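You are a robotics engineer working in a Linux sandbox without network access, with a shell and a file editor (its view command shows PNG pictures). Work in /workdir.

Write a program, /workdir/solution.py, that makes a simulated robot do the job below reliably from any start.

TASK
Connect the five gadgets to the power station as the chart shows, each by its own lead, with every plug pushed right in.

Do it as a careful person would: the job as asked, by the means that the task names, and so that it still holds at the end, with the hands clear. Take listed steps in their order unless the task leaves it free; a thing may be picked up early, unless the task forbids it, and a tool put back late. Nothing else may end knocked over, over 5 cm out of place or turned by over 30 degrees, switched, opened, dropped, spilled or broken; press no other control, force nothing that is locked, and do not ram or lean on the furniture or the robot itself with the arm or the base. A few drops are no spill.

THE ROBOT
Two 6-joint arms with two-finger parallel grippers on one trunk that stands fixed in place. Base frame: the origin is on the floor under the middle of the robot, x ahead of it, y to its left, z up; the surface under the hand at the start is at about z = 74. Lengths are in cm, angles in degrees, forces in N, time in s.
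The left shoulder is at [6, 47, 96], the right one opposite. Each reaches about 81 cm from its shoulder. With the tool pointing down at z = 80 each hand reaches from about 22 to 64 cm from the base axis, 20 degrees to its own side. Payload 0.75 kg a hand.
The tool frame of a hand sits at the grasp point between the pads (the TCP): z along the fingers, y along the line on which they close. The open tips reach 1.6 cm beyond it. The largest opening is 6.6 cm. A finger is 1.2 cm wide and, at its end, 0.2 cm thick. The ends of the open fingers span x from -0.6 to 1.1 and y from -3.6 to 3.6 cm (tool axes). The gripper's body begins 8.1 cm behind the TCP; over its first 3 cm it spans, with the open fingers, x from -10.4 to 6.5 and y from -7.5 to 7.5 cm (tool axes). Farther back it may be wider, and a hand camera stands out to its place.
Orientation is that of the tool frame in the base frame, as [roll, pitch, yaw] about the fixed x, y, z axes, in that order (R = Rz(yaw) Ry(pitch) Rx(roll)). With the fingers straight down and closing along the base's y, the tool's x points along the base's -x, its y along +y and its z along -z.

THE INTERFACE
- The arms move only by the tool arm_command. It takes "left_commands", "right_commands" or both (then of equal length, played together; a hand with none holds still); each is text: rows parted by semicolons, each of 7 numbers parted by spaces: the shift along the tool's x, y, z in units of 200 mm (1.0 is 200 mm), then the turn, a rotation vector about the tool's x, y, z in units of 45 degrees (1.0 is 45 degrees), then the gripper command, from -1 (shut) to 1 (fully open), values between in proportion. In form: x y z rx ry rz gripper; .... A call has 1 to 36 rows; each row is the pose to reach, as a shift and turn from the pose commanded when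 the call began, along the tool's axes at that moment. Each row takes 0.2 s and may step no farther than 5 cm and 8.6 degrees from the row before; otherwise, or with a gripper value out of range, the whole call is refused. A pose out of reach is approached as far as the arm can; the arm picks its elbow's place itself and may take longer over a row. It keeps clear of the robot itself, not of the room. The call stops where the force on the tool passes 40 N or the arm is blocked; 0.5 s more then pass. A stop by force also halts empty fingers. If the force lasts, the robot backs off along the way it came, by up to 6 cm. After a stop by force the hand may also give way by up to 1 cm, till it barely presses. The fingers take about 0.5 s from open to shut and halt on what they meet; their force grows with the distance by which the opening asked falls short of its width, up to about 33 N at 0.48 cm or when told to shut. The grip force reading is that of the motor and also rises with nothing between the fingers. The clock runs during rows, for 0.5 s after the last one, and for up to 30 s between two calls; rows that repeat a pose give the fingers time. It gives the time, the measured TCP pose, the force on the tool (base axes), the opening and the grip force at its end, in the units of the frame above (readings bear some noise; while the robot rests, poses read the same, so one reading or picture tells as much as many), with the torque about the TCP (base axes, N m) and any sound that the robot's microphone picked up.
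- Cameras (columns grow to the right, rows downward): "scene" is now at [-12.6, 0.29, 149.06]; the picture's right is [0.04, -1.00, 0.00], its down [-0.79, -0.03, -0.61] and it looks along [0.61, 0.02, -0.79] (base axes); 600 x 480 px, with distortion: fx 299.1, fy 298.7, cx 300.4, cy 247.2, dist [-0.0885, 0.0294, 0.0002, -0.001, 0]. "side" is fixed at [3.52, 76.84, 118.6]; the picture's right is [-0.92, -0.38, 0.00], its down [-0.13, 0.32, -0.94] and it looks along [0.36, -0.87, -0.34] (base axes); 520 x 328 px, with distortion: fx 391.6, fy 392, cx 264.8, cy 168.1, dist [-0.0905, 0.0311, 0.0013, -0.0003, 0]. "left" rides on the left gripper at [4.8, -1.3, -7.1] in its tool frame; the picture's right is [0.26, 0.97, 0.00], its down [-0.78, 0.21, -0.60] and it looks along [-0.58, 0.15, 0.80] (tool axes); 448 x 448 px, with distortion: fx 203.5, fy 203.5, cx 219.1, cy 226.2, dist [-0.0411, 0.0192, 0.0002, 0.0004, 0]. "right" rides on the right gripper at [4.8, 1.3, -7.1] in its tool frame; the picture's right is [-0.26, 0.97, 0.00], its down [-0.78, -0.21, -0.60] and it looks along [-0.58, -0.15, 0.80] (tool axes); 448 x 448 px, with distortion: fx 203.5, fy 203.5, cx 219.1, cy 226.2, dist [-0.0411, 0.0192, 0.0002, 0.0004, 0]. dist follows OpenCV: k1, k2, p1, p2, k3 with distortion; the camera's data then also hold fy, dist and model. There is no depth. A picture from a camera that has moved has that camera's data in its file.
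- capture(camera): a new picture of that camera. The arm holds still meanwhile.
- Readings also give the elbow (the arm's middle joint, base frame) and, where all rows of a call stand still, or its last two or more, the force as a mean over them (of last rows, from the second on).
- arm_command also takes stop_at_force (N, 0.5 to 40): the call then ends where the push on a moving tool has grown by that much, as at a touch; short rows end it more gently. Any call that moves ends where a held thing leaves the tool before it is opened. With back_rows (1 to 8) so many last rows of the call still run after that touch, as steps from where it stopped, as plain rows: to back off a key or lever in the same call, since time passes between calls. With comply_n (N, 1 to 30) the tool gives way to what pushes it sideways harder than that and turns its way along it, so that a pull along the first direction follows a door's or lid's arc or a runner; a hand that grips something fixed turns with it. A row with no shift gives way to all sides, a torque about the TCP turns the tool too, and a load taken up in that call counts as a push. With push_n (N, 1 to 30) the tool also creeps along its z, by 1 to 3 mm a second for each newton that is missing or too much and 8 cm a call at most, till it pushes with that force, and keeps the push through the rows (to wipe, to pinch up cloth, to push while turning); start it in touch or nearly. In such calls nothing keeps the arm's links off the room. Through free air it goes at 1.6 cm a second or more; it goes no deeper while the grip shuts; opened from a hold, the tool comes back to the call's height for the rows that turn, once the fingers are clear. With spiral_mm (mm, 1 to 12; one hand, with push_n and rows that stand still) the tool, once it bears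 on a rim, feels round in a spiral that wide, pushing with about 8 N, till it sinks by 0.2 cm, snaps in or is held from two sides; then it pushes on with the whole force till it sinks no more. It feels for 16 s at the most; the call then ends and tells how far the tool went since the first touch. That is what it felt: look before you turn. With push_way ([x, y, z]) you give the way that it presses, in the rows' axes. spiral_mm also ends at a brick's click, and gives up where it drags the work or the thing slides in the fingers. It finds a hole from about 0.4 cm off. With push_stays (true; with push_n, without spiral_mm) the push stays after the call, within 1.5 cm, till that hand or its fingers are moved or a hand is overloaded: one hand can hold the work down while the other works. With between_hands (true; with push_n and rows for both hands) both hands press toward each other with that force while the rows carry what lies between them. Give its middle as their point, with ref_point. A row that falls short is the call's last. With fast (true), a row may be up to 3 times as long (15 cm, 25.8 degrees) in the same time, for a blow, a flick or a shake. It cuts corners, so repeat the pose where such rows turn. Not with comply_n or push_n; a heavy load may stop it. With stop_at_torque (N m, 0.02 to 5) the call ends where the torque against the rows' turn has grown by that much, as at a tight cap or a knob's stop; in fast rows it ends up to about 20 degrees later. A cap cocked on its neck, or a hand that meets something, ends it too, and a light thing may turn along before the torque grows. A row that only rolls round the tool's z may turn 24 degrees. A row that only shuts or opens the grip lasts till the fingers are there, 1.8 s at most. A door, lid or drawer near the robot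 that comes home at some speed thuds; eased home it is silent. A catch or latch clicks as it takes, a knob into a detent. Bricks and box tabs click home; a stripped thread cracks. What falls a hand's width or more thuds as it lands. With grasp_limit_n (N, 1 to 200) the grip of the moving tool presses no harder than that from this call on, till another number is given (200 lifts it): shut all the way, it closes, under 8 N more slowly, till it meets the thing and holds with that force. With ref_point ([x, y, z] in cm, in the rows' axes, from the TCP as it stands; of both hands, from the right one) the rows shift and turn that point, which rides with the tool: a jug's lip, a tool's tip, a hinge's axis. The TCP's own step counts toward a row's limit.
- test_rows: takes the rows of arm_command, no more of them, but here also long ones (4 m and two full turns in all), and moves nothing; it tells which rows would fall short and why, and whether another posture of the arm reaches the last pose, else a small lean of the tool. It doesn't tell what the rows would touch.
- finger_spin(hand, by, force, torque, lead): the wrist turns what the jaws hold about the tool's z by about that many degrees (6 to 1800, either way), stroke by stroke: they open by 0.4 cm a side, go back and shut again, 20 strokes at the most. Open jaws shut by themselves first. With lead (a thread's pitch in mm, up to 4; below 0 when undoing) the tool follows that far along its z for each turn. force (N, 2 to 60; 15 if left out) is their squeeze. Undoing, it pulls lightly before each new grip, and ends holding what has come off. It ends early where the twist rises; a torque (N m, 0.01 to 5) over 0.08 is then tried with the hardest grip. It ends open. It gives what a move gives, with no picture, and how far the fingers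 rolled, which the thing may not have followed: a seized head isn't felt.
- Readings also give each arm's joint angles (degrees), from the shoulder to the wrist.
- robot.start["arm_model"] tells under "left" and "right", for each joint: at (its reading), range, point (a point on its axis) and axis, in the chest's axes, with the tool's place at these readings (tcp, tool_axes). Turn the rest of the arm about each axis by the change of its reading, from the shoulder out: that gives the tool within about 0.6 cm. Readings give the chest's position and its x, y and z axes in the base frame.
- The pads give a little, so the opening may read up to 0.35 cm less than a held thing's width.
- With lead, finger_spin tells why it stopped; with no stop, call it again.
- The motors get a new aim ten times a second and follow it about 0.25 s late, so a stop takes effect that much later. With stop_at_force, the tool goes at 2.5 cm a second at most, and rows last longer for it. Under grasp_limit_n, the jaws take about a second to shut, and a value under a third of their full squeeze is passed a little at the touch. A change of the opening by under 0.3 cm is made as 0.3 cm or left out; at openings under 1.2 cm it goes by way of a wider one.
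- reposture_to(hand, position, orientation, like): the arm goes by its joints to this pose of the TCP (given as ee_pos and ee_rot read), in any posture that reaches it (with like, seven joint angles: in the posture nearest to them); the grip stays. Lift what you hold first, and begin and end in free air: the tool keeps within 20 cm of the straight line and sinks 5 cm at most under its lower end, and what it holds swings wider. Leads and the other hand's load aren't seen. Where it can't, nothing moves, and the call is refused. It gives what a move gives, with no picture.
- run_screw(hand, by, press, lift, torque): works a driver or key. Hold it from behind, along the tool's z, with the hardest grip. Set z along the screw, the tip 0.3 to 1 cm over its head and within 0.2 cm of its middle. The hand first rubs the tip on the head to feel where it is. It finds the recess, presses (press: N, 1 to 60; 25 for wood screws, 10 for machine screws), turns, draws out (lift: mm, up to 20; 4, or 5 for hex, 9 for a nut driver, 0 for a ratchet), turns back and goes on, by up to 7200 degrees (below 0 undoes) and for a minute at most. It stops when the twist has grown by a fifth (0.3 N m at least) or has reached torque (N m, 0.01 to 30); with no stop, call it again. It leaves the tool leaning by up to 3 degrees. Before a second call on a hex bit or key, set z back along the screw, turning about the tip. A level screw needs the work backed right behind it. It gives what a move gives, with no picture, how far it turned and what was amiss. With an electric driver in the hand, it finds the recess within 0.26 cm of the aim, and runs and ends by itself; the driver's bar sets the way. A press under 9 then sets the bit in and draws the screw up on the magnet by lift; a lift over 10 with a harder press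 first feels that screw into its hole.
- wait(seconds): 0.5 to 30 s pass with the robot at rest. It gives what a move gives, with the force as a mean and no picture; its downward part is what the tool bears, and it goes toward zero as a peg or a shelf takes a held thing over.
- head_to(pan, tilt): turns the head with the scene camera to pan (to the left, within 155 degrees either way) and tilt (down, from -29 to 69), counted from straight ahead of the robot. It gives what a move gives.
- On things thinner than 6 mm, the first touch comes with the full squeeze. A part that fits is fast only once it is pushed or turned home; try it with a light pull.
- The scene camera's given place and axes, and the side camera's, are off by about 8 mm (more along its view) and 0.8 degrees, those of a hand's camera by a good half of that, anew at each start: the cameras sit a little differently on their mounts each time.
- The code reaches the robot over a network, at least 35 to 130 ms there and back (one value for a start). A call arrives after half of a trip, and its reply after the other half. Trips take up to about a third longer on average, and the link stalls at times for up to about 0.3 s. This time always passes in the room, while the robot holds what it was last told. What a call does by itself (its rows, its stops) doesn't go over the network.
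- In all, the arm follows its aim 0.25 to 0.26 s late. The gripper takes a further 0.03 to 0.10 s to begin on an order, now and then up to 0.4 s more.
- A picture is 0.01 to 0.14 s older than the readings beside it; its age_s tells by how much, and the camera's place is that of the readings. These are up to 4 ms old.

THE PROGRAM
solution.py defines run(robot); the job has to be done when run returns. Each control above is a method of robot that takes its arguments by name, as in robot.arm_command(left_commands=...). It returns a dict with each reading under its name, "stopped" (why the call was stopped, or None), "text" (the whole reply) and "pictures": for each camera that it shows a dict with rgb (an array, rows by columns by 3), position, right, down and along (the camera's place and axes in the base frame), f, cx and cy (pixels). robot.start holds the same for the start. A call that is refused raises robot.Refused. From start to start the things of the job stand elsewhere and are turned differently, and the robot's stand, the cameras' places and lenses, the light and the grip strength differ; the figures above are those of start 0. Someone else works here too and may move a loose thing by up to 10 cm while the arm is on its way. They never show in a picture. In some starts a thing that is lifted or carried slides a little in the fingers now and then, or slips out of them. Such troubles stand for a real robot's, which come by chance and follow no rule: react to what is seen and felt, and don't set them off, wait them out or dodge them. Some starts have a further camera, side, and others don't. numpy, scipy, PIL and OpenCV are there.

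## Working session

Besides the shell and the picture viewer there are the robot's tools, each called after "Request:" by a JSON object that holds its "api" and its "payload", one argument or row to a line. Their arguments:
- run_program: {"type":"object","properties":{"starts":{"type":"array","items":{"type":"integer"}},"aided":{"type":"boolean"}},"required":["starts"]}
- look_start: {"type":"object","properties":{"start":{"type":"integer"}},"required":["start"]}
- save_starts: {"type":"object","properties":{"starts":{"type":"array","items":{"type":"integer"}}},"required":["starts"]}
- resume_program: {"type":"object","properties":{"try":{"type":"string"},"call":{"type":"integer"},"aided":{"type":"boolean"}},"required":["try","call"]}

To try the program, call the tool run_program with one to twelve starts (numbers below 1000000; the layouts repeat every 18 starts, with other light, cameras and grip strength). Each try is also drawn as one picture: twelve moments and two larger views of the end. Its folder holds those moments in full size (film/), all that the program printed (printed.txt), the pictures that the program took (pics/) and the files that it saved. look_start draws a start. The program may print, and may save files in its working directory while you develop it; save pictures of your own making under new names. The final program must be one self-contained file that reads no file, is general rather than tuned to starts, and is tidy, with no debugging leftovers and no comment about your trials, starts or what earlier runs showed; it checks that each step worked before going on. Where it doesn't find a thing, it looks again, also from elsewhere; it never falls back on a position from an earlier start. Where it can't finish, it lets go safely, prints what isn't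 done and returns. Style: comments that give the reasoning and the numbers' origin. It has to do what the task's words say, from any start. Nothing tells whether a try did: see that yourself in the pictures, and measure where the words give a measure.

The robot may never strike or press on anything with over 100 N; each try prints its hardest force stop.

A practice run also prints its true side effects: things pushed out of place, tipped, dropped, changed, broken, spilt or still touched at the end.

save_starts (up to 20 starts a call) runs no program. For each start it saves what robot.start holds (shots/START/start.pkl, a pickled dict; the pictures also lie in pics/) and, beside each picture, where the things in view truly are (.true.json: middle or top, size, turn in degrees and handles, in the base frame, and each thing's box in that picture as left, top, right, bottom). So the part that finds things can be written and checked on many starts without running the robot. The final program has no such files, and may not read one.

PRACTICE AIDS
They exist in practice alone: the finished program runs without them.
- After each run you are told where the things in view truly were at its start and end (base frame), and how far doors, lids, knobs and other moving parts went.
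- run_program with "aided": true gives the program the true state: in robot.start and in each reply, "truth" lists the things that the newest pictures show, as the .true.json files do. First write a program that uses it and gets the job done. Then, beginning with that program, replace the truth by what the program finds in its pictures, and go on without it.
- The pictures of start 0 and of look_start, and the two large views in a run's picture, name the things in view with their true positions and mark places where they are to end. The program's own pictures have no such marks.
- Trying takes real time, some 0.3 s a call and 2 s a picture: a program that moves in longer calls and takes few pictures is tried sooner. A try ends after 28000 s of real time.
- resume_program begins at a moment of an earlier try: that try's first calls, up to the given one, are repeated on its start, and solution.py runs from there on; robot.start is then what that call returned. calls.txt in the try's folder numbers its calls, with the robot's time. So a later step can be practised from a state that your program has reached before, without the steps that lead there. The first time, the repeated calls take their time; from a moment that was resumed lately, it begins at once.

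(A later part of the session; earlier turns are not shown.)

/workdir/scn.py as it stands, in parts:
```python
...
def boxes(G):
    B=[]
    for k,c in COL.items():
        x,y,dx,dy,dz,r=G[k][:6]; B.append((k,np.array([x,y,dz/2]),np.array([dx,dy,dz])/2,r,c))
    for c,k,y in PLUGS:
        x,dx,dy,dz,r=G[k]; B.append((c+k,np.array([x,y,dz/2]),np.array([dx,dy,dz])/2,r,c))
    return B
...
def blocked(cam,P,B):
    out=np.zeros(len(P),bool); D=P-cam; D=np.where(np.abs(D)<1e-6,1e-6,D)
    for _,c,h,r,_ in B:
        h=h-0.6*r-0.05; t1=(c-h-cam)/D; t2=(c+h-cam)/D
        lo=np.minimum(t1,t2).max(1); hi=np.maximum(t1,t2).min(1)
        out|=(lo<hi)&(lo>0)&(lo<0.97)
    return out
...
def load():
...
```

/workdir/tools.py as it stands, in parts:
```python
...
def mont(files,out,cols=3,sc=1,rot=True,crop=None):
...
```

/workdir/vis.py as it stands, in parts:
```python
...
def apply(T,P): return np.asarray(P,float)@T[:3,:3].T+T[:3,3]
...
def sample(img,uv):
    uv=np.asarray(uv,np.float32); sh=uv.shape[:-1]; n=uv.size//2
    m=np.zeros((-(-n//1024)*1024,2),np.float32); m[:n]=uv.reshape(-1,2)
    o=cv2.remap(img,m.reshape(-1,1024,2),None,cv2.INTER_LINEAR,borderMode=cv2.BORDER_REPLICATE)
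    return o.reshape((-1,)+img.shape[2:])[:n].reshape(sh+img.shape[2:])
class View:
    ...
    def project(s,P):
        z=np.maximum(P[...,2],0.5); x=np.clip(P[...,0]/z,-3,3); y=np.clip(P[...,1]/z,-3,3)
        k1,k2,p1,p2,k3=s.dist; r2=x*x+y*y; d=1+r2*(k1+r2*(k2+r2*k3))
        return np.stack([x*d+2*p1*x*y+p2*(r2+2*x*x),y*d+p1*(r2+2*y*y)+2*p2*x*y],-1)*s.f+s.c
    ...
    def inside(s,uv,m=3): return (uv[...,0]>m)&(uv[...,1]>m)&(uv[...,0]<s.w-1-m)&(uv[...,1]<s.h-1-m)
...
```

View /workdir/start0/pics/000_scene.png

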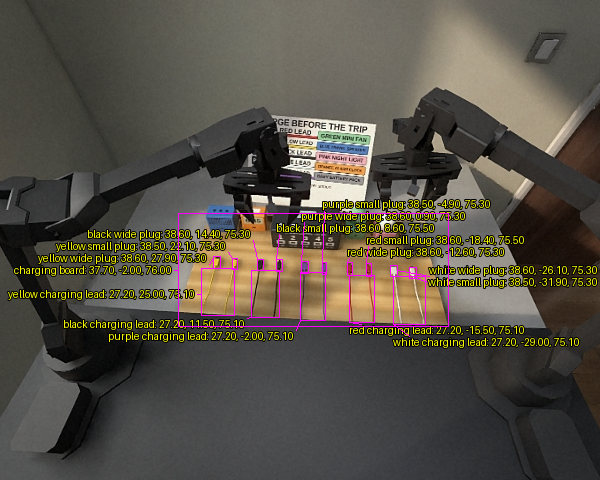

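```bash
cd /workdir; cat scn.py; cat fing.py; cat fing2.py; cat ba.py; cat tools.py; cat dyn.py
```

```text
from vis import *
import pickle
from scipy.optimize import least_squares
LUM=np.ones(3)/3
CH=dict(blue=[-.7,0,.7],orange=[.9,0,-.7],green=[-1,1,0],pink=[.4,-1.1,.7],grey=[-.9,0,.7],dark=[-.6,-.2,.2],wood=[1,0,-1],
        yellow=[.5,.5,-1],black=[-.5,-.3,0],purple=[0,-.8,.8],red=[.7,-.9,0],white=[-.3,0,.9])
G=dict(station=[13.5,2.9,11,21,8.5,0.3],speaker=[16.1,30.5,5.5,9,7.5,0.4],clock=[16.6,20,4.5,7.8,7.4,0.4],fan=[15.9,-13,6,6.6,4,0.4],light=[15.6,-22.5,6.6,6.6,4.2,0.4],battery=[13.9,-32,10,6.8,4,0.4],
       A=[0.3,3.2,1.7,0.9,0.2],C=[0.4,3.4,1.3,0.8,0.2],B=[0.4,3.4,1.2,1.2,0.3])
COL=dict(station='dark',speaker='blue',clock='orange',fan='green',light='pink',battery='grey')
PLUGS=[('yellow','A',29.9),('yellow','C',24.1),('black','A',16.4),('black','B',10.6),('purple','A',2.9),('purple','C',-2.9),('red','A',-10.6),('red','B',-16.4),('white','A',-24.1),('white','C',-29.9)]
def boxes(G):
    B=[]
    for k,c in COL.items():
        x,y,dx,dy,dz,r=G[k][:6]; B.append((k,np.array([x,y,dz/2]),np.array([dx,dy,dz])/2,r,c))
    for c,k,y in PLUGS:
        x,dx,dy,dz,r=G[k]; B.append((c+k,np.array([x,y,dz/2]),np.array([dx,dy,dz])/2,r,c))
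    return B
def box_edges(cen,h,r,cam,sel=None,n=7):
    P=[];T=[];I=[];ids=[]
    hi=h-r; k=0
    for ax in range(3):
        a,b=(ax+1)%3,(ax+2)%3
        for sa in (1,-1):
            for sb in (1,-1):
                k+=1
                if sel is not None and k not in sel: continue
                p=np.zeros(3); p[a]=sa*hi[a]; p[b]=sb*hi[b]; e=np.eye(3)[ax]
                nn=unit(np.cross(e,p+cen-cam)); 
                if nn[a]*sa+nn[b]*sb<0: nn=-nn
                if sel is None and (nn[a]*sa<0 or nn[b]*sb<0): continue
                m=max(2,int(min(n,hi[ax]*2/0.45)))
                for u in np.linspace(-.85,.85,m): P.append(cen+p+r*nn+u*hi[ax]*e); T.append(e); I.append(-nn)
                ids.append(k)
    return P,T,I,ids
def blocked(cam,P,B):
    out=np.zeros(len(P),bool); D=P-cam; D=np.where(np.abs(D)<1e-6,1e-6,D)
    for _,c,h,r,_ in B:
        h=h-0.6*r-0.05; t1=(c-h-cam)/D; t2=(c+h-cam)/D
        lo=np.minimum(t1,t2).max(1); hi=np.maximum(t1,t2).min(1)
        out|=(lo<hi)&(lo>0)&(lo<0.97)
    return out
def rect(c,u,v,m=3):
    P=[];T=[];I=[]; c,u,v=map(lambda a:np.array(a,float),(c,u,v))
    for a,b in ((u,v),(v,u)):
        for s in (1,-1):
            for t in np.linspace(-.6,.6,m): P.append(c+s*a+t*b); T.append(unit(b)); I.append(-s*unit(a))
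    return P,T,I
EXTRA=lambda G:[]
def edges(G,cam,sel=None):
    P=[];T=[];I=[];W=[];S=[];N=[]
    def add(p,t,i,w,name): P.extend(p);T.extend(t);I.extend(i);W.extend([w]*len(p));N.extend([name]*len(p))
    for j,(k,c,h,r,col) in enumerate(boxes(G)):
        p,t,i,ids=box_edges(c,h,r,cam,None if sel is None else sel[j],14 if k=='station' else 7); S.append(ids); add(p,t,i,CH[col],k)
    for s in (1,-1):
        xs=np.linspace(-18,12,12); add([[x,37*s,0] for x in xs],[[1,0,0]]*12,[[0,-s,0]]*12,CH['wood'],'board')
    ys=np.linspace(-35,35,20); add([[-20,y,0] for y in ys],[[0,1,0]]*20,[[1,0,0]]*20,CH['wood'],'boardf')
    for p,t,i,w,name in EXTRA(G): add(p,t,i,w,name)
    return np.array(P,float),np.array(T,float),np.array(I,float),np.array(W,float),S,np.array(N)
def perturb(T,x): return pose(rotv(x[3:])@T[:3,:3],T[:3,3]+x[:3])
def measure(v,Tc,E,r):
    P,T,I,W=E[:4]; C=inv(Tc); Pc=apply(C,P); uv,n=v.normals(Pc,T@C[:3,:3].T,I@C[:3,:3].T)
    ok=(Pc[:,2]>2)&v.inside(uv)&~blocked(Tc[:3,3],P,boxes(G))
    ok&=sample(v.mask,uv)==0
    d,s=v.search(uv,n,W,r)
    return uv+d[:,None]*n,n,ok&(s>0.06),s,ok
def refine(v,Tc,rs=(8,6,4,3,2)):
    for r in rs:
        E=edges(G,Tc[:3,3]); u,n,ok,s,vis=measure(v,Tc,E,r)
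        P=E[0][ok];u=u[ok];n=n[ok]; w=np.minimum(s[ok]/0.2,1)
        f=lambda x:np.r_[np.sum((v.project(apply(inv(perturb(Tc,x)),P))-u)*n,1)*w,x[:3]/1.,x[3:]/0.05]
        o=least_squares(f,np.zeros(6),loss='cauchy',f_scale=r/4,max_nfev=8); Tc=perturb(Tc,o.x)
    return Tc,np.sum(np.abs(o.fun[:-6])/w<0.8),vis.sum()
def coarse(v,Tc,N=4000,top=4,seed=0):
    rng=np.random.default_rng(seed)
    E=edges(G,Tc[:3,3]); P,T,I,W=E[:4]; C=inv(Tc); Pc=apply(C,P); uv,n=v.normals(Pc,T@C[:3,:3].T,I@C[:3,:3].T)
    ok=(Pc[:,2]>2)&v.inside(uv,-10)&~blocked(Tc[:3,3],P,boxes(G)); Pc=Pc[ok];n=n[ok];W=W[ok].astype(np.float32)
    w=rng.normal(size=(N,3))*0.05; t=np.cross(w,Tc[:3,3]-v.wrist)+rng.normal(size=(N,3))*0.4
    Rc=rotv(w@Tc[:3,:3]); U=v.project(np.einsum('nji,nkj->nki',Rc,Pc[None]-(t@Tc[:3,:3])[:,None]))
    b=cv2.GaussianBlur(v.log,(0,0),1.5)
    sc=(np.clip(np.einsum('nkc,kc->nk',sample(b,U+3*n)-sample(b,U-3*n),W),-0.1,0.3)*(sample(v.mask,U)==0)*v.inside(U)).sum(1)
    return [perturb(Tc,np.r_[t[k],w[k]]) for k in np.argsort(-sc)[:top]]
def draw(v,Tc,sc=1.0):
    im=cv2.resize((255*(v.rgb[:,:,::-1]/255.)**0.8).astype(np.uint8),None,fx=sc,fy=sc,interpolation=cv2.INTER_CUBIC)
    E=edges(G,Tc[:3,3]); u,n,ok,s,vis=measure(v,Tc,E,2); uv=v.project(apply(inv(Tc),E[0]))
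    good=ok&(np.linalg.norm(u-uv,axis=1)<0.8)
    for p,g in zip(uv[vis],good[vis]): cv2.circle(im,tuple(np.round((p+.5)*sc-.5).astype(int)),1,(0,255,0) if g else (255,0,255),-1)
    return im
def load():
    from fing import mount
    q,X=pickle.load(open('tmp/fing.pkl','rb')); V=[]
    for si,(st,bo) in enumerate(((0,(37.7,-2)),(2,(37.7,-7)),(3,(42.7,3)),(13,(42.7,3)))):
        for c,tag,o in pickle.load(open(f'runs/006_start{st}/log.pkl','rb')):
            if tag!='view': continue
            v=View(o['pictures'][c]); x=X[si*2+(c=='right')]; M0=mount(c); v.M=pose(rotv(x[3:])@M0[:3,:3],M0[:3,3]+x[:3])
            v.B=pose(p=[*bo,74.9]); v.tool=v.given@inv(pose(rotv(np.radians([0.05,0.25,0.13])*([1,1,1] if c=='left' else [-1,1,-1]))@M0[:3,:3],M0[:3,3])); v.T0=inv(v.B)@v.tool@v.M; v.wrist=apply(inv(v.B)@v.tool,[0,0,-20])
            v.mask=finger_mask(v,v.M,6.6); v.st=st; v.hand=c; V.append(v)
    return V
if __name__=='__main__':
    from tools import mont
    V=load(); out=[]
    for v in V:
        Tc,n,m=max([refine(v,T) for T in coarse(v,v.T0)],key=lambda r:r[1]); out.append(Tc); v.T=Tc
        D=v.B@Tc@inv(v.M); v.q=n/m
    pickle.dump(out,open('tmp/poses.pkl','wb'))
    print(np.array([v.q for v in V]).reshape(8,20))
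    mont([draw(V[i],V[i].T) for i in (1,11,17,22,46,77,106,151)],'tmp/b.png',4,1)
from vis import *
import pickle
from scipy.optimize import least_squares
def mount(h):
    s=1 if h=='left' else -1
    al=unit([-0.58,0.155*s,0.8]); r=unit([0.2585*s,0.966,0]); r=unit(r-al*(r@al))
    return pose(np.array([r,np.cross(al,r),al]).T,[4.8,-1.3*s,-7.1])
def tips(v):
    g=v.rgb.astype(np.float32).max(2); g=cv2.GaussianBlur(g,(0,0),1)
    m=(g<0.42*np.percentile(g[60:200,150:300],70)).astype(np.uint8)
    o=cv2.morphologyEx(m,cv2.MORPH_OPEN,cv2.getStructuringElement(cv2.MORPH_ELLIPSE,(9,9)))
    return m,o
DATA=[]
for st in (0,2,3,13):
    L=pickle.load(open(f'runs/006_start{st}/log.pkl','rb'))
    for h,i0 in (('left',1),('right',26)):
        DATA.append((st,h,[(View(L[i0+k][2]['pictures'][h]),g) for k,g in enumerate((6.6,4.29,2.64,1.32))]))
def model(q,gap):
    A,B,C,D,E=q.reshape(-1,3)
    P=[];T=[];I=[]
    for s in (1,-1):
        m=np.array([1,s,1.]); off=np.array([0,s*gap/2,0])
        for a,b,n,inn,lo,hi in ((A,D,12,[-1,-.3,-.3],0.08,0.95),(E,B,3,[0,1,-1],0.25,0.75),(B,C,16,[0,1,0],0.04,0.95)):
            for u in np.linspace(lo,hi,n):
                P.append((a+(b-a)*u)*m+off); T.append(unit(b-a)*m); I.append(np.array(inn)*m)
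    return np.array(P),np.array(T),np.array(I)
if __name__=='__main__':
    # hand triangulation from start 13
    v=DATA[6][2][0][0]; M=mount('left')
    def tri(obs):
        r=least_squares(lambda x:np.concatenate([v.project(apply(inv(M),np.array([x[0],s*(x[1]+g/2),x[2]])))-uv for s,g,uv in obs]),[0,0,0]); print(r.x,r.fun); return r.x
    tri([(-1,6.6,(150,176)),(1,6.6,(283,209)),(-1,4.29,(174,182)),(1,4.29,(261,204)),(-1,1.32,(206,190)),(1,1.32,(233,197))])
    tri([(-1,6.6,(149,192)),(1,6.6,(275,224)),(-1,4.29,(171,199)),(1,4.29,(255,218)),(1,1.32,(228,211))])
    tri([(1,6.6,(309,385)),(1,4.29,(282,403)),(1,1.32,(236,400))])
    tri([(1,6.6,(322,406)),(1,4.29,(290,402)),(1,1.32,(244,394))])
    tri([(1,6.6,(393,287)),(1,4.29,(364,282)),(1,1.32,(318,275))])
from fing import *
from tools import mont
q=np.array([[0.5,0.15,1.6],[-0.6,0.1,1.6],[-2.3,0.6,-5.2],[1.2,1.6,-2.4],[0.5,0.1,1.6]]).ravel()
W=-np.ones(3)/3
def cam(h,x):
    M=mount(h); return inv(pose(rotv(x[3:])@M[:3,:3],M[:3,3]+x[:3]))
X=[]
for st,h,vs in DATA:
    M=mount(h); g=np.arange(-1.6,1.61,0.16); G=np.array(list(itertools.product(g,g,np.arange(-2.4,2.41,0.2))))@M[:3,:3].T
    sc=0
    for v,gap in vs[:2]:
        P,T,I=model(q,gap); C=cam(h,np.zeros(6)); Pc=apply(C,P); uv,n=v.normals(Pc,T@C[:3,:3].T,I@C[:3,:3].T)
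        U=v.project(Pc[None]-(G@C[:3,:3].T)[:,None]); lum=cv2.GaussianBlur(v.log.mean(2),(0,0),1.5)
        sc=sc+np.clip(sample(lum,U-3*n)-sample(lum,U+3*n),-0.2,0.4).mean(1)
    X.append(np.r_[G[np.argmax(sc)],0,0,0]); print(st,h,X[-1],sc.max())
X=np.array(X)
for r in (8,6,4,3,2,2):
    obs=[]
    for k,(st,h,vs) in enumerate(DATA):
        for v,gap in vs[:2]:
            P,T,I=model(q,gap); C=cam(h,X[k]); uv,n=v.normals(apply(C,P),T@C[:3,:3].T,I@C[:3,:3].T)
            d,s=v.search(uv,n,np.tile(W,(len(P),1)),r); ok=(s>0.08)&v.inside(uv)
            obs.append((k,h,v,gap,uv+d[:,None]*n,n,ok))
    q0=q.copy()
    def res(z):
        qq=z[:15]; XX=z[15:].reshape(-1,6); out=[]
        for k,h,v,gap,u,n,ok in obs:
            P,_,_=model(qq,gap); out.append((np.sum((v.project(apply(cam(h,XX[k]),P))-u)*n,1)*ok)/0.5)
        out+=[(XX[:,:3]/0.6).ravel(),(XX[:,3:]/0.006).ravel(),(qq-q0)/0.3,(qq[[2,5,3,8,11,14]]-[1.6,1.6,-0.6,-5.2,-2.4,1.6])/0.01,(qq[[12]]-qq[[0]])/0.01]
        return np.concatenate(out)
    s=least_squares(res,np.r_[q,X.ravel()],loss='soft_l1',max_nfev=6); q=s.x[:15]; X=s.x[15:].reshape(-1,6)
    print(r,np.median(np.abs(s.fun[:900]))*0.5)
print(q.reshape(-1,3).round(3).tolist())
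ims=[]
for k,(st,h,vs) in enumerate(DATA):
    print(st,h,X[k,:3],np.degrees(X[k,3:]),X[k,:3]@mount(h)[:3,:3])
    v,gap=vs[k%2]; im=(255*(v.rgb[:,:,::-1]/255.)**0.55).astype(np.uint8).copy()
    for u in v.project(apply(cam(h,X[k]),model(q,gap)[0])): cv2.circle(im,tuple(np.round(u).astype(int)),1,(0,255,0),-1)
    ims.append(im[130:])
pickle.dump((q,X),open('tmp/fing.pkl','wb'))
mont(ims,'tmp/b.png',4,1,rot=False)
import scn
from scn import *
import scipy.sparse as sp
def ba(V,free,rounds,sig=0.3):
    """Gauss-Newton on poses + free geometry entries [(key,idx)], Schur complement."""
    for r in rounds:
        n=len(free); H=np.eye(n)/sig**2*0.01; g=np.zeros(n); keep=[]; tot=0; good=0
        for v in V:
            cam=v.T[:3,3]; E=edges(G,cam); u,nn,ok,s,vis=measure(v,v.T,E,r)
            f=lambda T,P:np.sum((v.project(apply(inv(T),P[ok]))-u[ok])*nn[ok],1)
            e=f(v.T,E[0]); w=np.minimum(s[ok]/0.2,1)**2/(1+(e/(r/4))**2)
            A=np.array([(f(perturb(v.T,np.eye(6)[i]*1e-4),E[0])-e)/1e-4 for i in range(6)]).T
            B=np.zeros((len(e),n))
            for j,(k,i) in enumerate(free):
                G[k][i]+=1e-4; P2=edges(G,cam,E[4])[0]; G[k][i]-=1e-4
                if len(P2)==len(E[0]): B[:,j]=(f(v.T,P2)-e)/1e-4
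            Haa=A.T@(A*w[:,None])+np.diag([1,1,1,400,400,400]); Hab=A.T@(B*w[:,None]); ga=A.T@(w*e); K=np.linalg.inv(Haa)
            H+=B.T@(B*w[:,None])-Hab.T@K@Hab; g+=B.T@(w*e)-Hab.T@K@ga; keep.append((K,Hab,ga)); tot+=vis.sum(); good+=(np.abs(e)<0.5).sum()
        d=-np.linalg.solve(H,g)
        for (k,i),x in zip(free,d): G[k][i]+=x
        for v,(K,Hab,ga) in zip(V,keep): v.T=perturb(v.T,-K@(ga+Hab@d))
        print(r,good/tot,flush=True)
    for k in G: print(k,np.round(G[k],2).tolist())
def rectify(V,o,u,w,su,sw,ppc,top=6,pick=None):
    o,u,w=map(lambda a:np.array(a,float),(o,u,w))
    a,b=np.meshgrid((np.arange(int(su*ppc))+.5)/ppc,(np.arange(int(sw*ppc))+.5)/ppc)
    P=o+a[...,None]*u+b[...,None]*w; nrm=np.cross(w,u); acc=0; W=0
    for v in V:
        Pc=apply(inv(v.T),P); uv=v.project(Pc); D=v.T[:3,3]-P; dist=np.linalg.norm(D,axis=-1)
        wt=(np.abs(D@nrm)/dist**2*10)**top*v.inside(uv)*(sample(v.mask,uv)==0)*(Pc[...,2]>2)*~blocked(v.T[:3,3],P.reshape(-1,3),boxes(G)[:6]).reshape(a.shape)
        acc=acc+sample(v.rgb.astype(np.float32),uv)*wt[...,None]; W=W+wt
    return (255*(acc/np.maximum(W,1e-30)[...,None]/255)**0.75).astype(np.uint8)[:,:,::-1].copy()
def grid(im,ppc,x0,y0,dx=1,dy=1,step=1):
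    for i in np.arange(np.ceil(min(x0,x0+dx*im.shape[1]/ppc)),max(x0,x0+dx*im.shape[1]/ppc),step):
        X=int((i-x0)*dx*ppc); cv2.putText(im,'%g'%i,(X-4,10),0,0.33,(0,255,0),1)
        for j in np.arange(np.ceil(min(y0,y0+dy*im.shape[0]/ppc)),max(y0,y0+dy*im.shape[0]/ppc),step):
            Y=int((j-y0)*dy*ppc); cv2.circle(im,(X,Y),1,(0,255,0),-1); cv2.putText(im,'%g'%j,(0,Y+4),0,0.33,(0,255,0),1)
    return im
if __name__=='__main__':
    V=load()
    for v,T in zip(V,pickle.load(open('tmp/poses.pkl','rb'))): v.T=T
    G['A'][:2]=[0.55,2.6]; G['C'][:2]=[0.55,2.6]; G['B'][:2]=[0.5,2.6]
    free=[(k,i) for k in 'ACB' for i in (0,1,4)]+[(k,5) for k in COL]+[(k,4) for k in ('clock','fan','light')]
    ba(V[::2],free,(5,4,3,2))
    for v in V: v.T=refine(v,v.T,(5,3,2))[0]
    pickle.dump(([v.T for v in V],G),open('tmp/poses2.pkl','wb'))
import cv2, numpy as np, sys
def mont(files,out,cols=3,sc=1,rot=True,crop=None):
    ims=[]
    for f in files:
        im=cv2.imread(f) if isinstance(f,str) else f
        if crop: im=im[crop[1]:crop[3],crop[0]:crop[2]]
        if rot: im=im[::-1,::-1]
        im=cv2.resize(im,None,fx=sc,fy=sc,interpolation=cv2.INTER_CUBIC).copy()
        if isinstance(f,str): cv2.putText(im,f.split('/')[-1],(3,14),0,0.45,(0,255,0),1)
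        ims.append(im)
    h=max(i.shape[0] for i in ims); w=max(i.shape[1] for i in ims)
    ims=[np.pad(i,((0,h-i.shape[0]),(0,w-i.shape[1]),(0,0))) for i in ims]
    while len(ims)%cols: ims.append(np.zeros_like(ims[0]))
    cv2.imwrite(out,np.vstack([np.hstack(ims[i:i+cols]) for i in range(0,len(ims),cols)]))
from kin import *
from dev import RM
import glob,sys
m,rec=pickle.load(open(sorted(glob.glob('runs/*/rec.pkl'))[-1],'rb'))
rows=[]
for tag,T,o in rec:
    qr=np.array(o['left_joint angles']); Tm=pose(RM(o['left_ee_rot']),o['left_ee_pos'])
    qc=ik(m,T,qr); q=ik(m,Tm,qr); Tf,S=fk(m,q)
    tau=np.array([a@(np.cross(Tf[:3,3]-p,o['left_wrist_force'])/100+o['left_torque']) for a,p in S])
    rows.append((tag,np.delete(qc,2),np.delete(q,2),np.delete(qr,2),tau,o['time']))
for r in rows[:4]: print(r[0],r[5],r[1]-r[2],r[3]-r[2],r[4])
for k,j in enumerate((0,1,3,4,5,6)):
    R=[r for r in rows if r[0]==f'j{j}']
    print(j,'cmd',np.array([r[1][k]-rows[0][1][k] for r in R]).round(2).tolist()); print('  q  ',np.array([r[2][k]-rows[0][1][k] for r in R]).round(2).tolist()); print('  tau',np.array([r[4][k] for r in R]).round(2).tolist())
    e=np.array([r[1][k]-r[2][k] for r in rows]); t=np.array([r[4][k] for r in rows]); c=np.polyfit(np.radians(e),t,1); print('  Kp',c,np.std(t-np.polyval(c,np.radians(e))))
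for r in rows[-27::2]: print(r[1]-r[2],r[4])
```

```bash
cd /workdir; python -c "
import pickle,numpy as np
s=pickle.load(open('shots/0/start.pkl','rb'))
print(s.keys()); print(s['arm_model']); print(s['text'])
Ts,G=pickle.load(open('tmp/poses3.pkl','rb')); print(G)
"; ls runs; ls runs/007_start0 runs/007_start0/pics | head -80; cat shots/0/pics/000_scene.true.json | head -c 1500
```

```text
dict_keys(['stopped', 'text', 'time', 'left_ee_pos', 'left_ee_rot', 'left_wrist_force', 'left_torque', 'left_finger_gap', 'left_grip_force', 'left_joint angles', 'left_elbow', 'right_ee_pos', 'right_ee_rot', 'right_wrist_force', 'right_torque', 'right_finger_gap', 'right_grip_force', 'right_joint angles', 'right_elbow', 'chest position', 'chest axes', 'head pan, tilt', 'pictures', 'arm_model'])
{'left': {'at': [60.51, 17.78, 0.0, 63.82, 0.0, 99.21, 60.43], 'range': [[-175.0, 175.0], [-104.0, 70.0], [0.0, 0.0], [2.0, 178.0], [-175.0, 175.0], [-105.0, 126.0], [-175.0, 175.0]], 'point': [[6.0, 47.0, -4.8], [6.0, 47.0, 0.0], [6.0, 47.0, 0.0], [13.3, 34.09, 26.75], [23.04, 16.87, 29.67], [27.91, 8.26, 31.13], [27.84, 8.39, 20.66]], 'axis': [[0.0, 0.0, -1.0], [0.8704, 0.4923, 0.0], [0.0, 0.0, 0.0], [0.8704, 0.4923, 0.0], [-0.487, 0.8611, -0.1461], [0.8704, 0.4923, 0.0001], [0.0069, -0.0123, 0.9999]], 'slides': [False, False, False, False, False, False, False], 'tcp': [27.78, 8.51, 11.16], 'tool_axes': [[-1.0, 0.0006, 0.0061], [0.0007, 0.9999, 0.0123], [-0.0061, 0.0123, -0.9999]]}, 'right': {'at': [49.78, 4.29, 0.0, 77.68, 0.04, 98.62, 49.59], 'range': [[-175.0, 175.0], [-104.0, 70.0], [0.0, 0.0], [2.0, 178.0], [-175.0, 175.0], [-105.0, 126.0], [-175.0, 175.0]], 'point': [[6.0, -47.0, -4.81], [6.0, -47.0, 0.0], [6.0, -47.0, 0.0], [11.28, -40.75, 29.47], [24.07, -25.63, 32.26], [30.47, -18.07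, 33.66], [30.39, -18.15, 23.19]], 'axis': [[0.0, 0.0, 1.0], [-0.7635, 0.6458, 0.0], [0.0, 0.0, 0.0], [-0.7635, 0.6458, 0.0], [0.6394, 0.7561, 0.1397], [-0.7636, 0.6457, 0.0006], [-0.0071, -0.0075, -0.9999]], 'slides': [False, False, False, False, False, False, False], 'tcp': [30.33, -18.22, 13.69], 'tool_axes': [[-1.0, -0.0025, 0.0064], [-0.0026, 1.0, -0.0075], [-0.0064, -0.0075, -1.0]]}}
time: 0.0
left_ee_pos: [27.77, 8.53, 107.17]
left_ee_rot: [179.3, -0.4, 180.0]
left_wrist_force: [0.2, -0.2, 0.0]
left_torque: [-0.04, 0.02, -0.02]
left_finger_gap: 6.61
left_grip_force: 0.0
left_joint angles: [60.5, 17.8, 0.0, 63.8, 0.0, 99.2, 60.4]
left_elbow: [13.29, 34.1, 122.7]
right_ee_pos: [30.35, -18.22, 109.69]
right_ee_rot: [-179.6, -0.4, -179.8]
right_wrist_force: [0.4, -0.7, 0.2]
right_torque: [-0.04, 0.03, 0.02]
right_finger_gap: 6.61
right_grip_force: 0.0
right_joint angles: [49.8, 4.3, 0.0, 77.7, 0.0, 98.6, 49.6]
right_elbow: [11.29, -40.71, 125.5]
chest position: [-0.01, -0.01, 96.0]
chest axes: [[1.0, 0.0004, 0.0], [-0.0004, 1.0, 0.0], [0.0, 0.0, 1.0]]
head pan, tilt: [2.1, 52.4]
{'station': [13.5, 2.9, 11, 21, np.float64(8.424820356718973), np.float64(0.48985661570649075)], 'speaker': [16.1, 30.5, 5.5, np.float64(9.006438556807614), np.float64(7.52718241034845), np.float64(0.7576282371267646)], 'clock': [16.6, 20, 4.5, np.float64(7.761674121314112), np.float64(7.5186767740221345), np.float64(0.6324220522312469)], 'fan': [15.9, -13, 6, np.float64(6.64984930211382), np.float64(4.5799003257927895), np.float64(0.6915498468002556)], 'light': [15.6, -22.5, 6.6, np.float64(6.681222003661966), np.float64(4.688361833145757), np.float64(0.6075385887660978)], 'battery': [13.9, -32, 10, np.float64(6.884923595010827), np.float64(4.111895687864746), np.float64(0.7300182697522434)],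 'A': [np.float64(0.9537287927571391), np.float64(2.610109824506613), np.float64(1.6882650815046054), np.float64(0.9100726277371264), np.float64(0.3035085831744632)], 'C': [np.float64(0.9419134326916904), np.float64(2.5894437225034874), np.float64(1.2773355059285574), np.float64(0.8491999354878986), np.float64(0.24645694538883842)], 'B': [np.float64(0.8250135494736264), np.float64(2.8682703443601136), np.float64(1.1688461176888092), np.float64(1.2166946169476285), np.float64(0.4459831238283318)], 'port': [np.float64(3.820541165528237), np.float64(3.1509948105416203), np.float64(2.61079426317262), np.float64(1.7051562188487464), np.float64(1.3106050639062277), np.float64(0.5182930611047536)], 'sock': [np.float64(2.1726011825888087), np.float64(0.8657036484224221), np.float64(0.306469171455428), np.float64(0.5640350774679918)], 'disp': [np.float64(5.384956748007954), np.float64(6.312535151403494), np.float64(3.063862468420048)]}
002_start1
003_start0
004_start0
005_start0
006_start0
006_start13
006_start2
006_start3
007_start0
008_start0
runs/007_start0:
calls.txt
film
film.png
log.pkl
pics
printed.txt
solution.py

runs/007_start0/pics:
000_left.json
000_left.png
000_right.json
000_right.png
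000_scene.json
000_scene.png
000_side.json
000_side.png
012_left.json
012_left.png
017_left.json
017_left.png
018_left.json
018_left.png
025_left.json
025_left.png
027_left.json
027_left.png
029_left.json
029_left.png
032_left.json
032_left.png
034_left.json
034_left.png
041_left.json
041_left.png
043_left.json
043_left.png
045_left.json
045_left.png
048_left.json
048_left.png
050_left.json
050_left.png
057_left.json
057_left.png
059_left.json
059_left.png
061_left.json
061_left.png
064_left.json
064_left.png
066_left.json
066_left.png
073_left.json
073_left.png
075_left.json
075_left.png
077_left.json
077_left.png
080_left.json
080_left.png
082_left.json
082_left.png
089_left.json
089_left.png
091_left.json
091_left.png
093_left.json
093_left.png
096_left.json
096_left.png
098_left.json
098_left.png
105_left.json
105_left.png
108_left.json
108_left.png
110_left.json
110_left.png
{"time_s": 0.0, "things": [{"name": "red charging lead", "centre": [27.2, -15.5, 75.1], "corners": [[19.6, -13.6, 75.1], [19.3, -17.0, 75.1], [36.6, -18.4, 75.5], [36.6, -12.6, 75.3]], "top_z": 75.5, "box": [349, 275, 374, 322]}, {"name": "red wide plug", "centre": [38.6, -12.6, 75.3], "size": [1.7, 0.9, 4.4], "yaw": -90.0, "tilt": 90, "foot_top_z": [74.9, 75.8], "box": [347, 262, 352, 275]}, {"name": "red small plug", "centre": [38.6, -18.4, 75.5], "size": [1.2, 1.2, 4.5], "yaw": -90.0, "tilt": 90, "foot_top_z": [74.9, 76.1], "box": [366, 263, 371, 276]}, {"name": "yellow charging lead", "centre": [27.2, 25.0, 75.1], "corners": [[20.4, 27.2, 75.1], [19.8, 22.8, 75.1], [36.6, 22.1, 75.3], [36.6, 27.9, 75.3]], "top_z": 75.3, "box": [201, 268, 234, 315]}, {"name": "yellow wide plug", "centre": [38.6, 27.9, 75.3], "size": [1.7, 0.9, 4.4], "yaw": -90.0, "tilt": 90, "foot_top_z": [74.9, 75.8], "box":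 [213, 256, 220, 268]}, {"name": "yellow small plug", "centre": [38.5, 22.1, 75.3], "size": [1.3, 0.8, 4.2], "yaw": -90.0, "tilt": 90, "foot_top_z": [74.9, 75.7], "box": [232, 258, 237, 269]}, {"name": "black charging lead", "centre": [27.2, 11.5, 75.1], "corners": [[19.8, 13.7, 75.1], [20.3, 9.2, 75.1], [36.6, 8.6, 75.5], [36.6, 14.4, 75.3]], "top_z": 75.5, "box": [251, 270, 279, 317]}, {"name": "black wide plug", "centre": [38.6, 14.4, 75.3], "size": [1.7, 0.9, 4.4], "yaw": -90.0, "tilt": 90, "foot_top_z": [74.9, 75.8], "box": [257, 259, 263, 270]}, {"name": "black small plug", "cent
```

```bash
cd /workdir; cat runs/007_start0/solution.py; cat runs/007_start0/printed.txt | head -80; python -c "
from tools import mont
mont(['runs/007_start0/pics/%03d_left.png'%i for i in (12,17,18,25,27,29,32,34)],'tmp/a.png',4,1)"
```

```text
import sys; sys.path.insert(0,'/workdir')
from dev2 import *
def run(robot):
    L=TA(robot,'left'); R=TA(robot,'right')
    R.go([28,-40,98],tilt(0),quiet=True)
    name='yellow wide plug'
    L.grab([38.2,27.9]); x=pl(robot,name,'left')
    Rt=tilt(20)
    L.tgo([39,4.7,81],Rt); L.tgo([39,4.7,79.4],Rt,1); x=pl(robot,name,'left')
    for dy,dz,mode in ((0,0,'p'),(0.15,0,'p'),(0,0.15,'p'),(0,-0.15,'p'),(0.3,0,'p'),(0.3,0,'s'),(0,0.3,'s'),(-0.25,-0.25,'s')):
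        x=pl(robot,name,'left',None)
        off=np.array(x['centre'])-L.true()[:3,3]
        tgt=np.array([45.7-2.2,4.72+dy,78.07+dz])-off
        print('---',dy,dz,mode,off)
        for d in (1.6,1.2,0.8,0.5,0.3):
            L.nudge(tgt-[d,0,0],Rt); print('    ',err(L.true(),pose(Rt,tgt-[d,0,0])))
        pl(robot,name,'left','before')
        way=(L.true()[:3,:3].T@[1,0,0]).tolist(); t0=L.o['time']
        if mode=='p': L.go(hold=12,push_n=18,push_way=way)
        else: L.go(hold=12,push_n=18,push_way=way,spiral_mm=5)
        print('took',L.o['time']-t0,L.true()[:3,3]-tgt); pl(robot,name,'left','after')
        L.go(hold=1); pl(robot,name,'left','rest')
        L.sync(); L.go(L.p+[-2.5,0,0],step=0.4); pl(robot,name,'left','out')
        L.go(L.p+[-1,0,0],quiet=True)
    save()
grab err [ 0.   -0.03 -0.11 -0.08 -0.23  0.3 ]
left go [37.43 29.76 76.28] -> [37.84, 29.2, 76.81] [-179.0, 18.8, -173.8] F [3.9, -3.8, 4.3] 1.57 32.7 
 yellow wide plug [38.1, 28.5, 78.3] -89.0 89 [77.8, 78.8]
 yellow wide plug [40.1, 4.4, 78.4] -90.0 90 [77.9, 78.9]
--- 0 0 p [ 0.98 -0.05 -1.1 ]
     [-0.11  0.31 -0.29  0.37  0.15  0.03]
     [ 0.09  0.02 -0.01  0.41  0.12  0.11]
     [-0.02  0.01  0.01 -0.15  0.    0.2 ]
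     [ 0.02  0.19 -0.01 -0.03 -0.09  0.24]
     [ 0.   -0.02 -0.04 -0.19  0.1  -0.3 ]
before yellow wide plug [43.2, 4.8, 78.0] -90.0 90 [77.6, 78.5]
left go [42.44  5.91 79.23] -> [42.82, 5.56, 78.88] [-179.3, 15.6, -175.5] F [0.9, -2.3, 0.5] 1.57 33.2 stopped in row 6 (left hand): the force on the tool passed its limit at 40 N (the readings are from after the stop); the commanded pose is now the measured one
     TXT stops so far: 1, the hardest at 40 N
     TXT stopped in row 6 (left hand): the force on the tool passed its limit at 40 N (the readings are from after the stop); the commanded pose is now the measured one
took 1.6999999999999993 [ 0.12 -0.23 -0.57]
after yellow wide plug [43.5, 4.6, 77.7] -89.0 100 [76.8, 78.6]
left go [42.82  5.56 78.88] -> [42.81, 5.56, 78.89] [-179.3, 15.6, -175.6] F [1.4, -2.4, 0.5] 1.57 33.1 
     TXT stops so far: 1, the hardest at 40 N
rest yellow wide plug [43.5, 4.6, 77.7] -89.0 100 [76.8, 78.6]
left go [40.31  5.56 78.89] -> [40.3, 5.81, 77.76] [179.6, 15.1, -176.0] F [13.2, -18.2, -6.4] 1.57 32.6 
     TXT stops so far: 1, the hardest at 40 N
out yellow wide plug [41.0, 4.8, 76.5] -89.0 100 [75.7, 77.4]
--- 0.15 0 p [ 0.9   0.07 -0.94]
     [-0.6   0.15 -0.51  0.43  0.66 -0.04]
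     [ 0.21 -0.2   0.54 -0.43 -0.32  0.11]
     [ 0.1  -0.17  0.63 -0.57 -0.51 -0.46]
     [ 0.16 -0.27  0.96 -1.03 -0.75 -0.  ]
     [-0.03 -0.02 -0.07 -0.02  0.01  0.06]
before yellow wide plug [43.2, 4.8, 78.1] -90.0 102 [77.1, 79.0]
left go [42.64  6.01 78.64] -> [43.09, 5.63, 78.57] [-179.4, 15.6, -175.2] F [-1.2, 2.4, -0.6] 1.57 32.7 stopped in row 6 (left hand): the force on the tool passed its limit at 40 N (the readings are from after the stop); the commanded pose is now the measured one
     TXT stops so far: 2, the hardest at 40 N
     TXT stopped in row 6 (left hand): the force on the tool passed its limit at 40 N (the readings are from after the stop); the commanded pose is now the measured one
took 1.8000000000000043 [ 0.31 -0.19 -0.72]
after yellow wide plug [43.8, 4.7, 77.5] -89.0 106 [76.4, 78.6]
left go [43.09  5.63 78.57] -> [43.08, 5.63, 78.56] [-179.4, 15.6, -175.2] F [1.2, 1.6, 0.1] 1.57 33.4 
     TXT stops so far: 2, the hardest at 40 N
rest yellow wide plug [43.8, 4.7, 77.5] -89.0 106 [76.4, 78.6]
left go [40.58  5.63 78.56] -> [40.52, 5.89, 77.61] [179.4, 15.1, -175.5] F [13.1, -18.7, -6.2] 1.57 33.0 
     TXT stops so far: 2, the hardest at 40 N
out yellow wide plug [41.2, 4.9, 76.5] -89.0 106 [75.5, 77.5]
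--- 0 0.15 p [ 0.79  0.05 -0.76]
     [-0.54  0.22 -0.55  0.54  0.66 -0.1 ]
     [-0.   -0.02  0.18 -0.34 -0.09 -0.08]
     [ 0.19 -0.18  0.63 -0.86 -0.53 -0.05]
     [ 0.2  -0.19  1.03 -0.84 -0.65 -0.01]
     [ 0.11 -0.16  0.28 -0.09 -0.32  0.06]
before yellow wide plug [43.4, 4.5, 78.5] -89.0 108 [77.3, 79.6]
left go [42.74  5.62 78.99] -> [43.24, 4.88, 78.75] [-179.2, 15.5, -176.1] F [-6.6, 11.1, -0.5] 1.57 32.4 stopped in row 8 (left hand): the force on the tool passed its limit at 40 N (the readings are from after the stop); the commanded pose is now the measured one
     TXT stops so far: 3, the hardest at 40 N
     TXT stopped in row 8 (left hand): the force on the tool passed its limit at 40 N (the readings are from after the stop); the commanded pose is now the measured one
took 2.299999999999997 [ 0.35 -0.8  -0.51]
after yellow wide plug [43.8, 3.9, 77.9] -90.0 121 [76.4, 79.4]
left go [43.24  4.88 78.75] -> [43.25, 4.85, 78.75] [-179.1, 15.5, -176.1] F [1.6, -3.6, 0.1] 1.57 33.4 
     TXT stops so far: 3, the hardest at 40 N
rest yellow wide plug [43.8, 3.9, 77.9] -90.0 121 [76.4, 79.4]
left go [40.75  4.85 78.75] -> [40.76, 5.12, 77.59] [179.9, 15.0, -176.2] F [14.4, -19.8, -6.3] 1.57 32.9 
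     TXT stops so far: 3, the hardest at 40 N
out yellow wide plug [41.2, 4.1, 76.7] -90.0 121 [75.2, 78.2]
--- 0 -0.15 p [ 0.64  0.01 -0.56]
     [-0.41 -0.19 -0.2  -0.02  0.25 -0.2 ]
     [-0.1   0.3  -0.1   0.22  0.16 -0.12]
     [ 0.13 -0.23  0.79 -0.48 -0.51 -0.12]
     [ 0.06 -0.15  0.89 -0.57 -0.62  0.16]
     [ 0.08 -0.17  0.34 -0.29 -0.02  0.18]
before yellow wide plug [43.4, 4.6, 78.3] -90.0 123 [76.7, 79.8]
left go [42.97  5.64 78.5 ] -> [43.76, 5.0, 78.15] [-179.1, 15.1, -175.9] F [-3.8, 6.3, -0.1] 1.57 32.6 stopped in row 10 (left hand): the force on the tool passed its limit at 40 N (the readings are from after the stop); the commanded pose is now the measured one
     TXT stops so far: 4, the hardest at 40 N
     TXT stopped in row 10 (left hand): the force on the tool passed its limit at 40 N (the readings are from after the stop); the commanded pose is now the measured one
took 2.5 [ 0.71 -0.72 -0.61]
after yellow wide plug [44.1, 4.0, 77.4] -90.0 136 [75.5, 79.3]
left go [43.76  5.   78.15] -> [43.76, 4.99, 78.16] [-179.1, 15.1, -175.9] F [0.1, 0.2, -0.6] 1.57 33.4 
     TXT stops so far: 4, the hardest at 40 N
rest yellow wide plug [44.1, 4.0, 77.4] -90.0 136 [75.5, 79.4]
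left go [41.26  4.99 78.16] -> [41.59, 5.23, 77.59] [-179.5, 15.0, -175.8] F [14.5, -18.1, -3.5] 1.57 33.3 
     TXT stops so far: 4, the hardest at 40 N
out yellow wide plug [41.9, 4.2, 76.8] -90.0 136 [74.9, 78.7]
--- 0.3 0 p [ 0.48  0.   -0.46]
     [-0.66 -0.1  -0.39  0.36  0.77 -0.28]
     [-0.09  0.27 -0.09  0.33  0.17 -0.19]
     [ 0.03 -0.16  0.52 -0.58 -0.59  0.  ]
```

View /workdir/tmp/a.png

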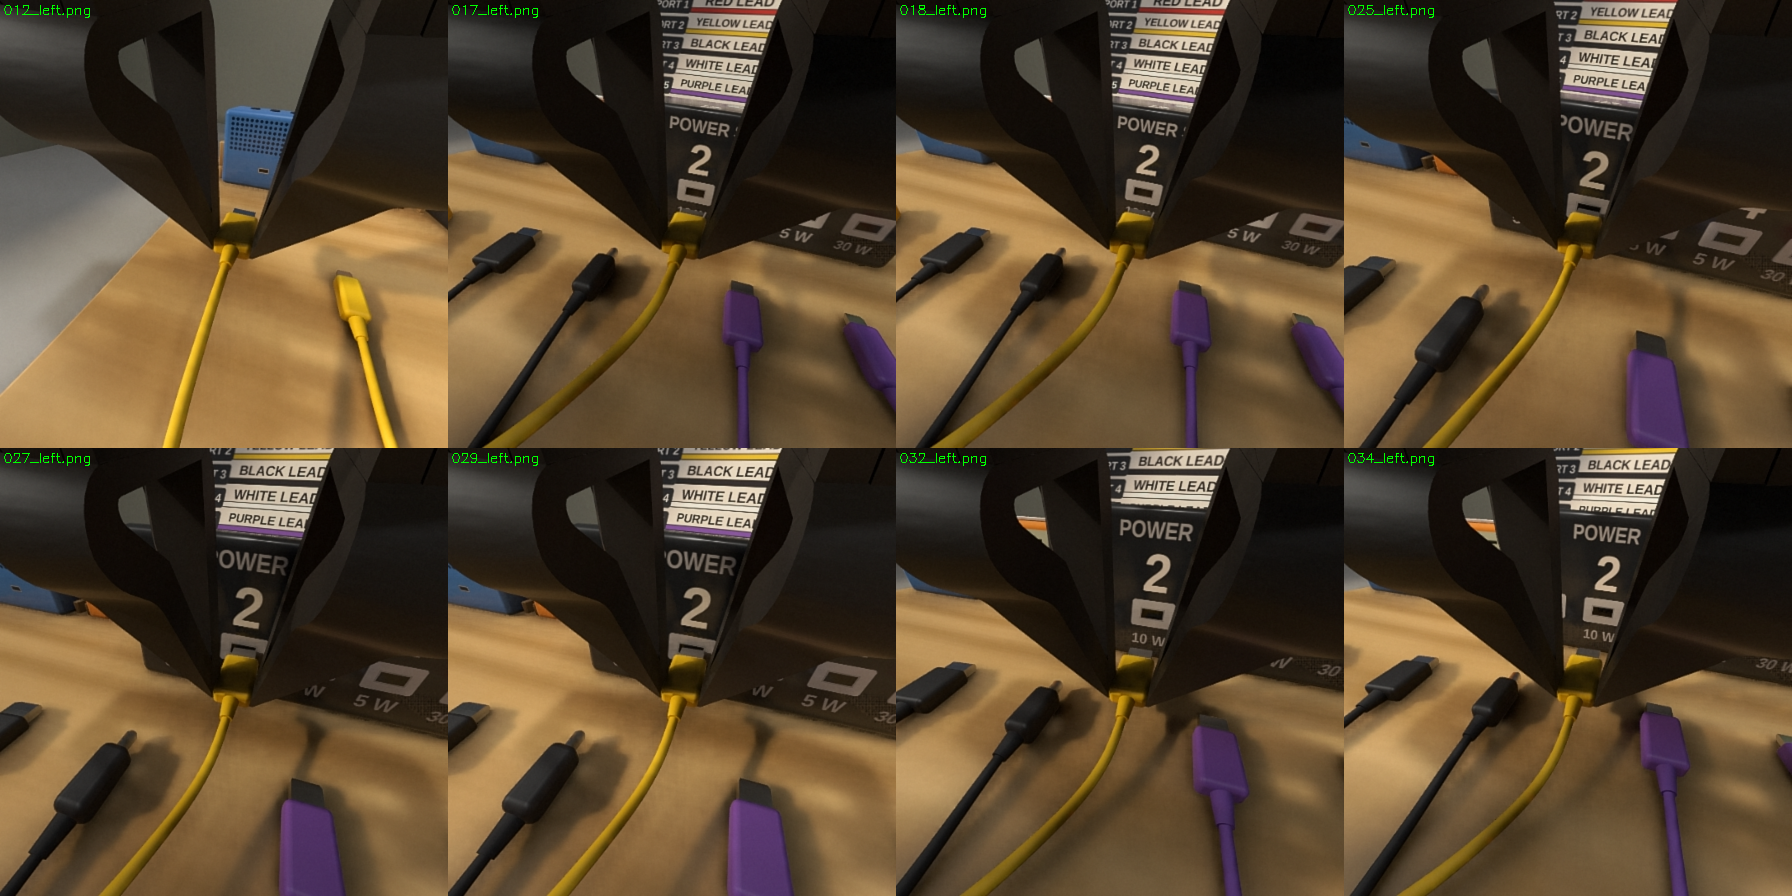

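```bash
cd /workdir; cat > tmp/z.py <<'E'
import sys; sys.path.insert(0,'/workdir')
from kin import *
from tools import mont
V=load(); Ts,G2=pickle.load(open('tmp/poses3.pkl','rb')); G.update(G2)
for v,T in zip(V,Ts): v.T=T
ims=[]
def best(P,n=4):
    c=[]
    for v in V:
        Pc=apply(inv(v.T),P); uv=v.project(Pc)
        if Pc[2]>2 and v.inside(uv,25) and sample(v.mask,uv[None])[0]==0 and not blocked(v.T[:3,3],np.array([P]),boxes(G))[0]: c.append((Pc[2],v,uv))
    c.sort(key=lambda x:x[0])
    for d,v,uv in c[:n*2:2]:
        u=np.round(uv).astype(int); im=(255*(v.rgb[u[1]-25:u[1]+25,u[0]-25:u[0]+25,::-1]/255.)**.6).astype(np.uint8); ims.append(im); print(P,v.T[:3,3],d)
for P in ([7.9,2.9,3.2],[7.9,-4.7,3.2],[13.3,30.5,2.2],[12.8,-13,2.2],[2.8,29.9,.5],[2.8,2.9,.5]): best(np.array(P,float))
mont(ims,'tmp/a.png',8,4.4)
E
python tmp/z.py
```

```text
[7.9 2.9 3.2] [-6.3  -1.58  7.08] 14.01416019936132
[7.9 2.9 3.2] [-5.77  4.83  8.92] 14.558962594252257
[7.9 2.9 3.2] [-6.67  4.03  8.82] 15.407722366666583
[7.9 2.9 3.2] [-6.39  0.72 11.77] 15.739397680702766
[ 7.9 -4.7  3.2] [ -1.17 -12.22   9.6 ] 8.962897159862198
[ 7.9 -4.7  3.2] [ -2.47 -13.52  11.6 ] 11.400113508817219
[ 7.9 -4.7  3.2] [-5.52 -2.94  7.22] 13.67908282685886
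[ 7.9 -4.7  3.2] [-6.21 -2.06  8.27] 15.221063049342925
[13.3 30.5  2.2] [-1.75 28.35  8.58] 16.299974100323745
[13.3 30.5  2.2] [-2.23 27.37  8.84] 17.08625208006945
[13.3 30.5  2.2] [-2.97 28.17 10.56] 18.335207992392114
[13.3 30.5  2.2] [-3.31 27.18 11.08] 18.933509969277083
[ 12.8 -13.    2.2] [ -0.83 -20.19   9.43] 11.811714056650825
[ 12.8 -13.    2.2] [ -1.17 -12.22   9.6 ] 15.554571887727537
[ 12.8 -13.    2.2] [ -1.42 -11.27  10.48] 16.478525157467338
[ 12.8 -13.    2.2] [ -1.76 -13.81  11.97] 16.63964056867019
[ 2.8 29.9  0.5] [-1.75 28.35  8.58] 7.665776584921115
[ 2.8 29.9  0.5] [-2.23 27.37  8.84] 8.480545440365201
[ 2.8 29.9  0.5] [-2.97 28.17 10.56] 10.424703677670216
[ 2.8 29.9  0.5] [-2.73 27.9  11.25] 11.030617063624838
[2.8 2.9 0.5] [-4.74 -1.7   7.14] 8.493648415692924
[2.8 2.9 0.5] [-5.55  9.64  9.22] 9.445954198054224
[2.8 2.9 0.5] [-6.41  8.8   8.93] 10.221020558760276
[2.8 2.9 0.5] [-6.3   9.04  8.62] 11.062769438975891
```

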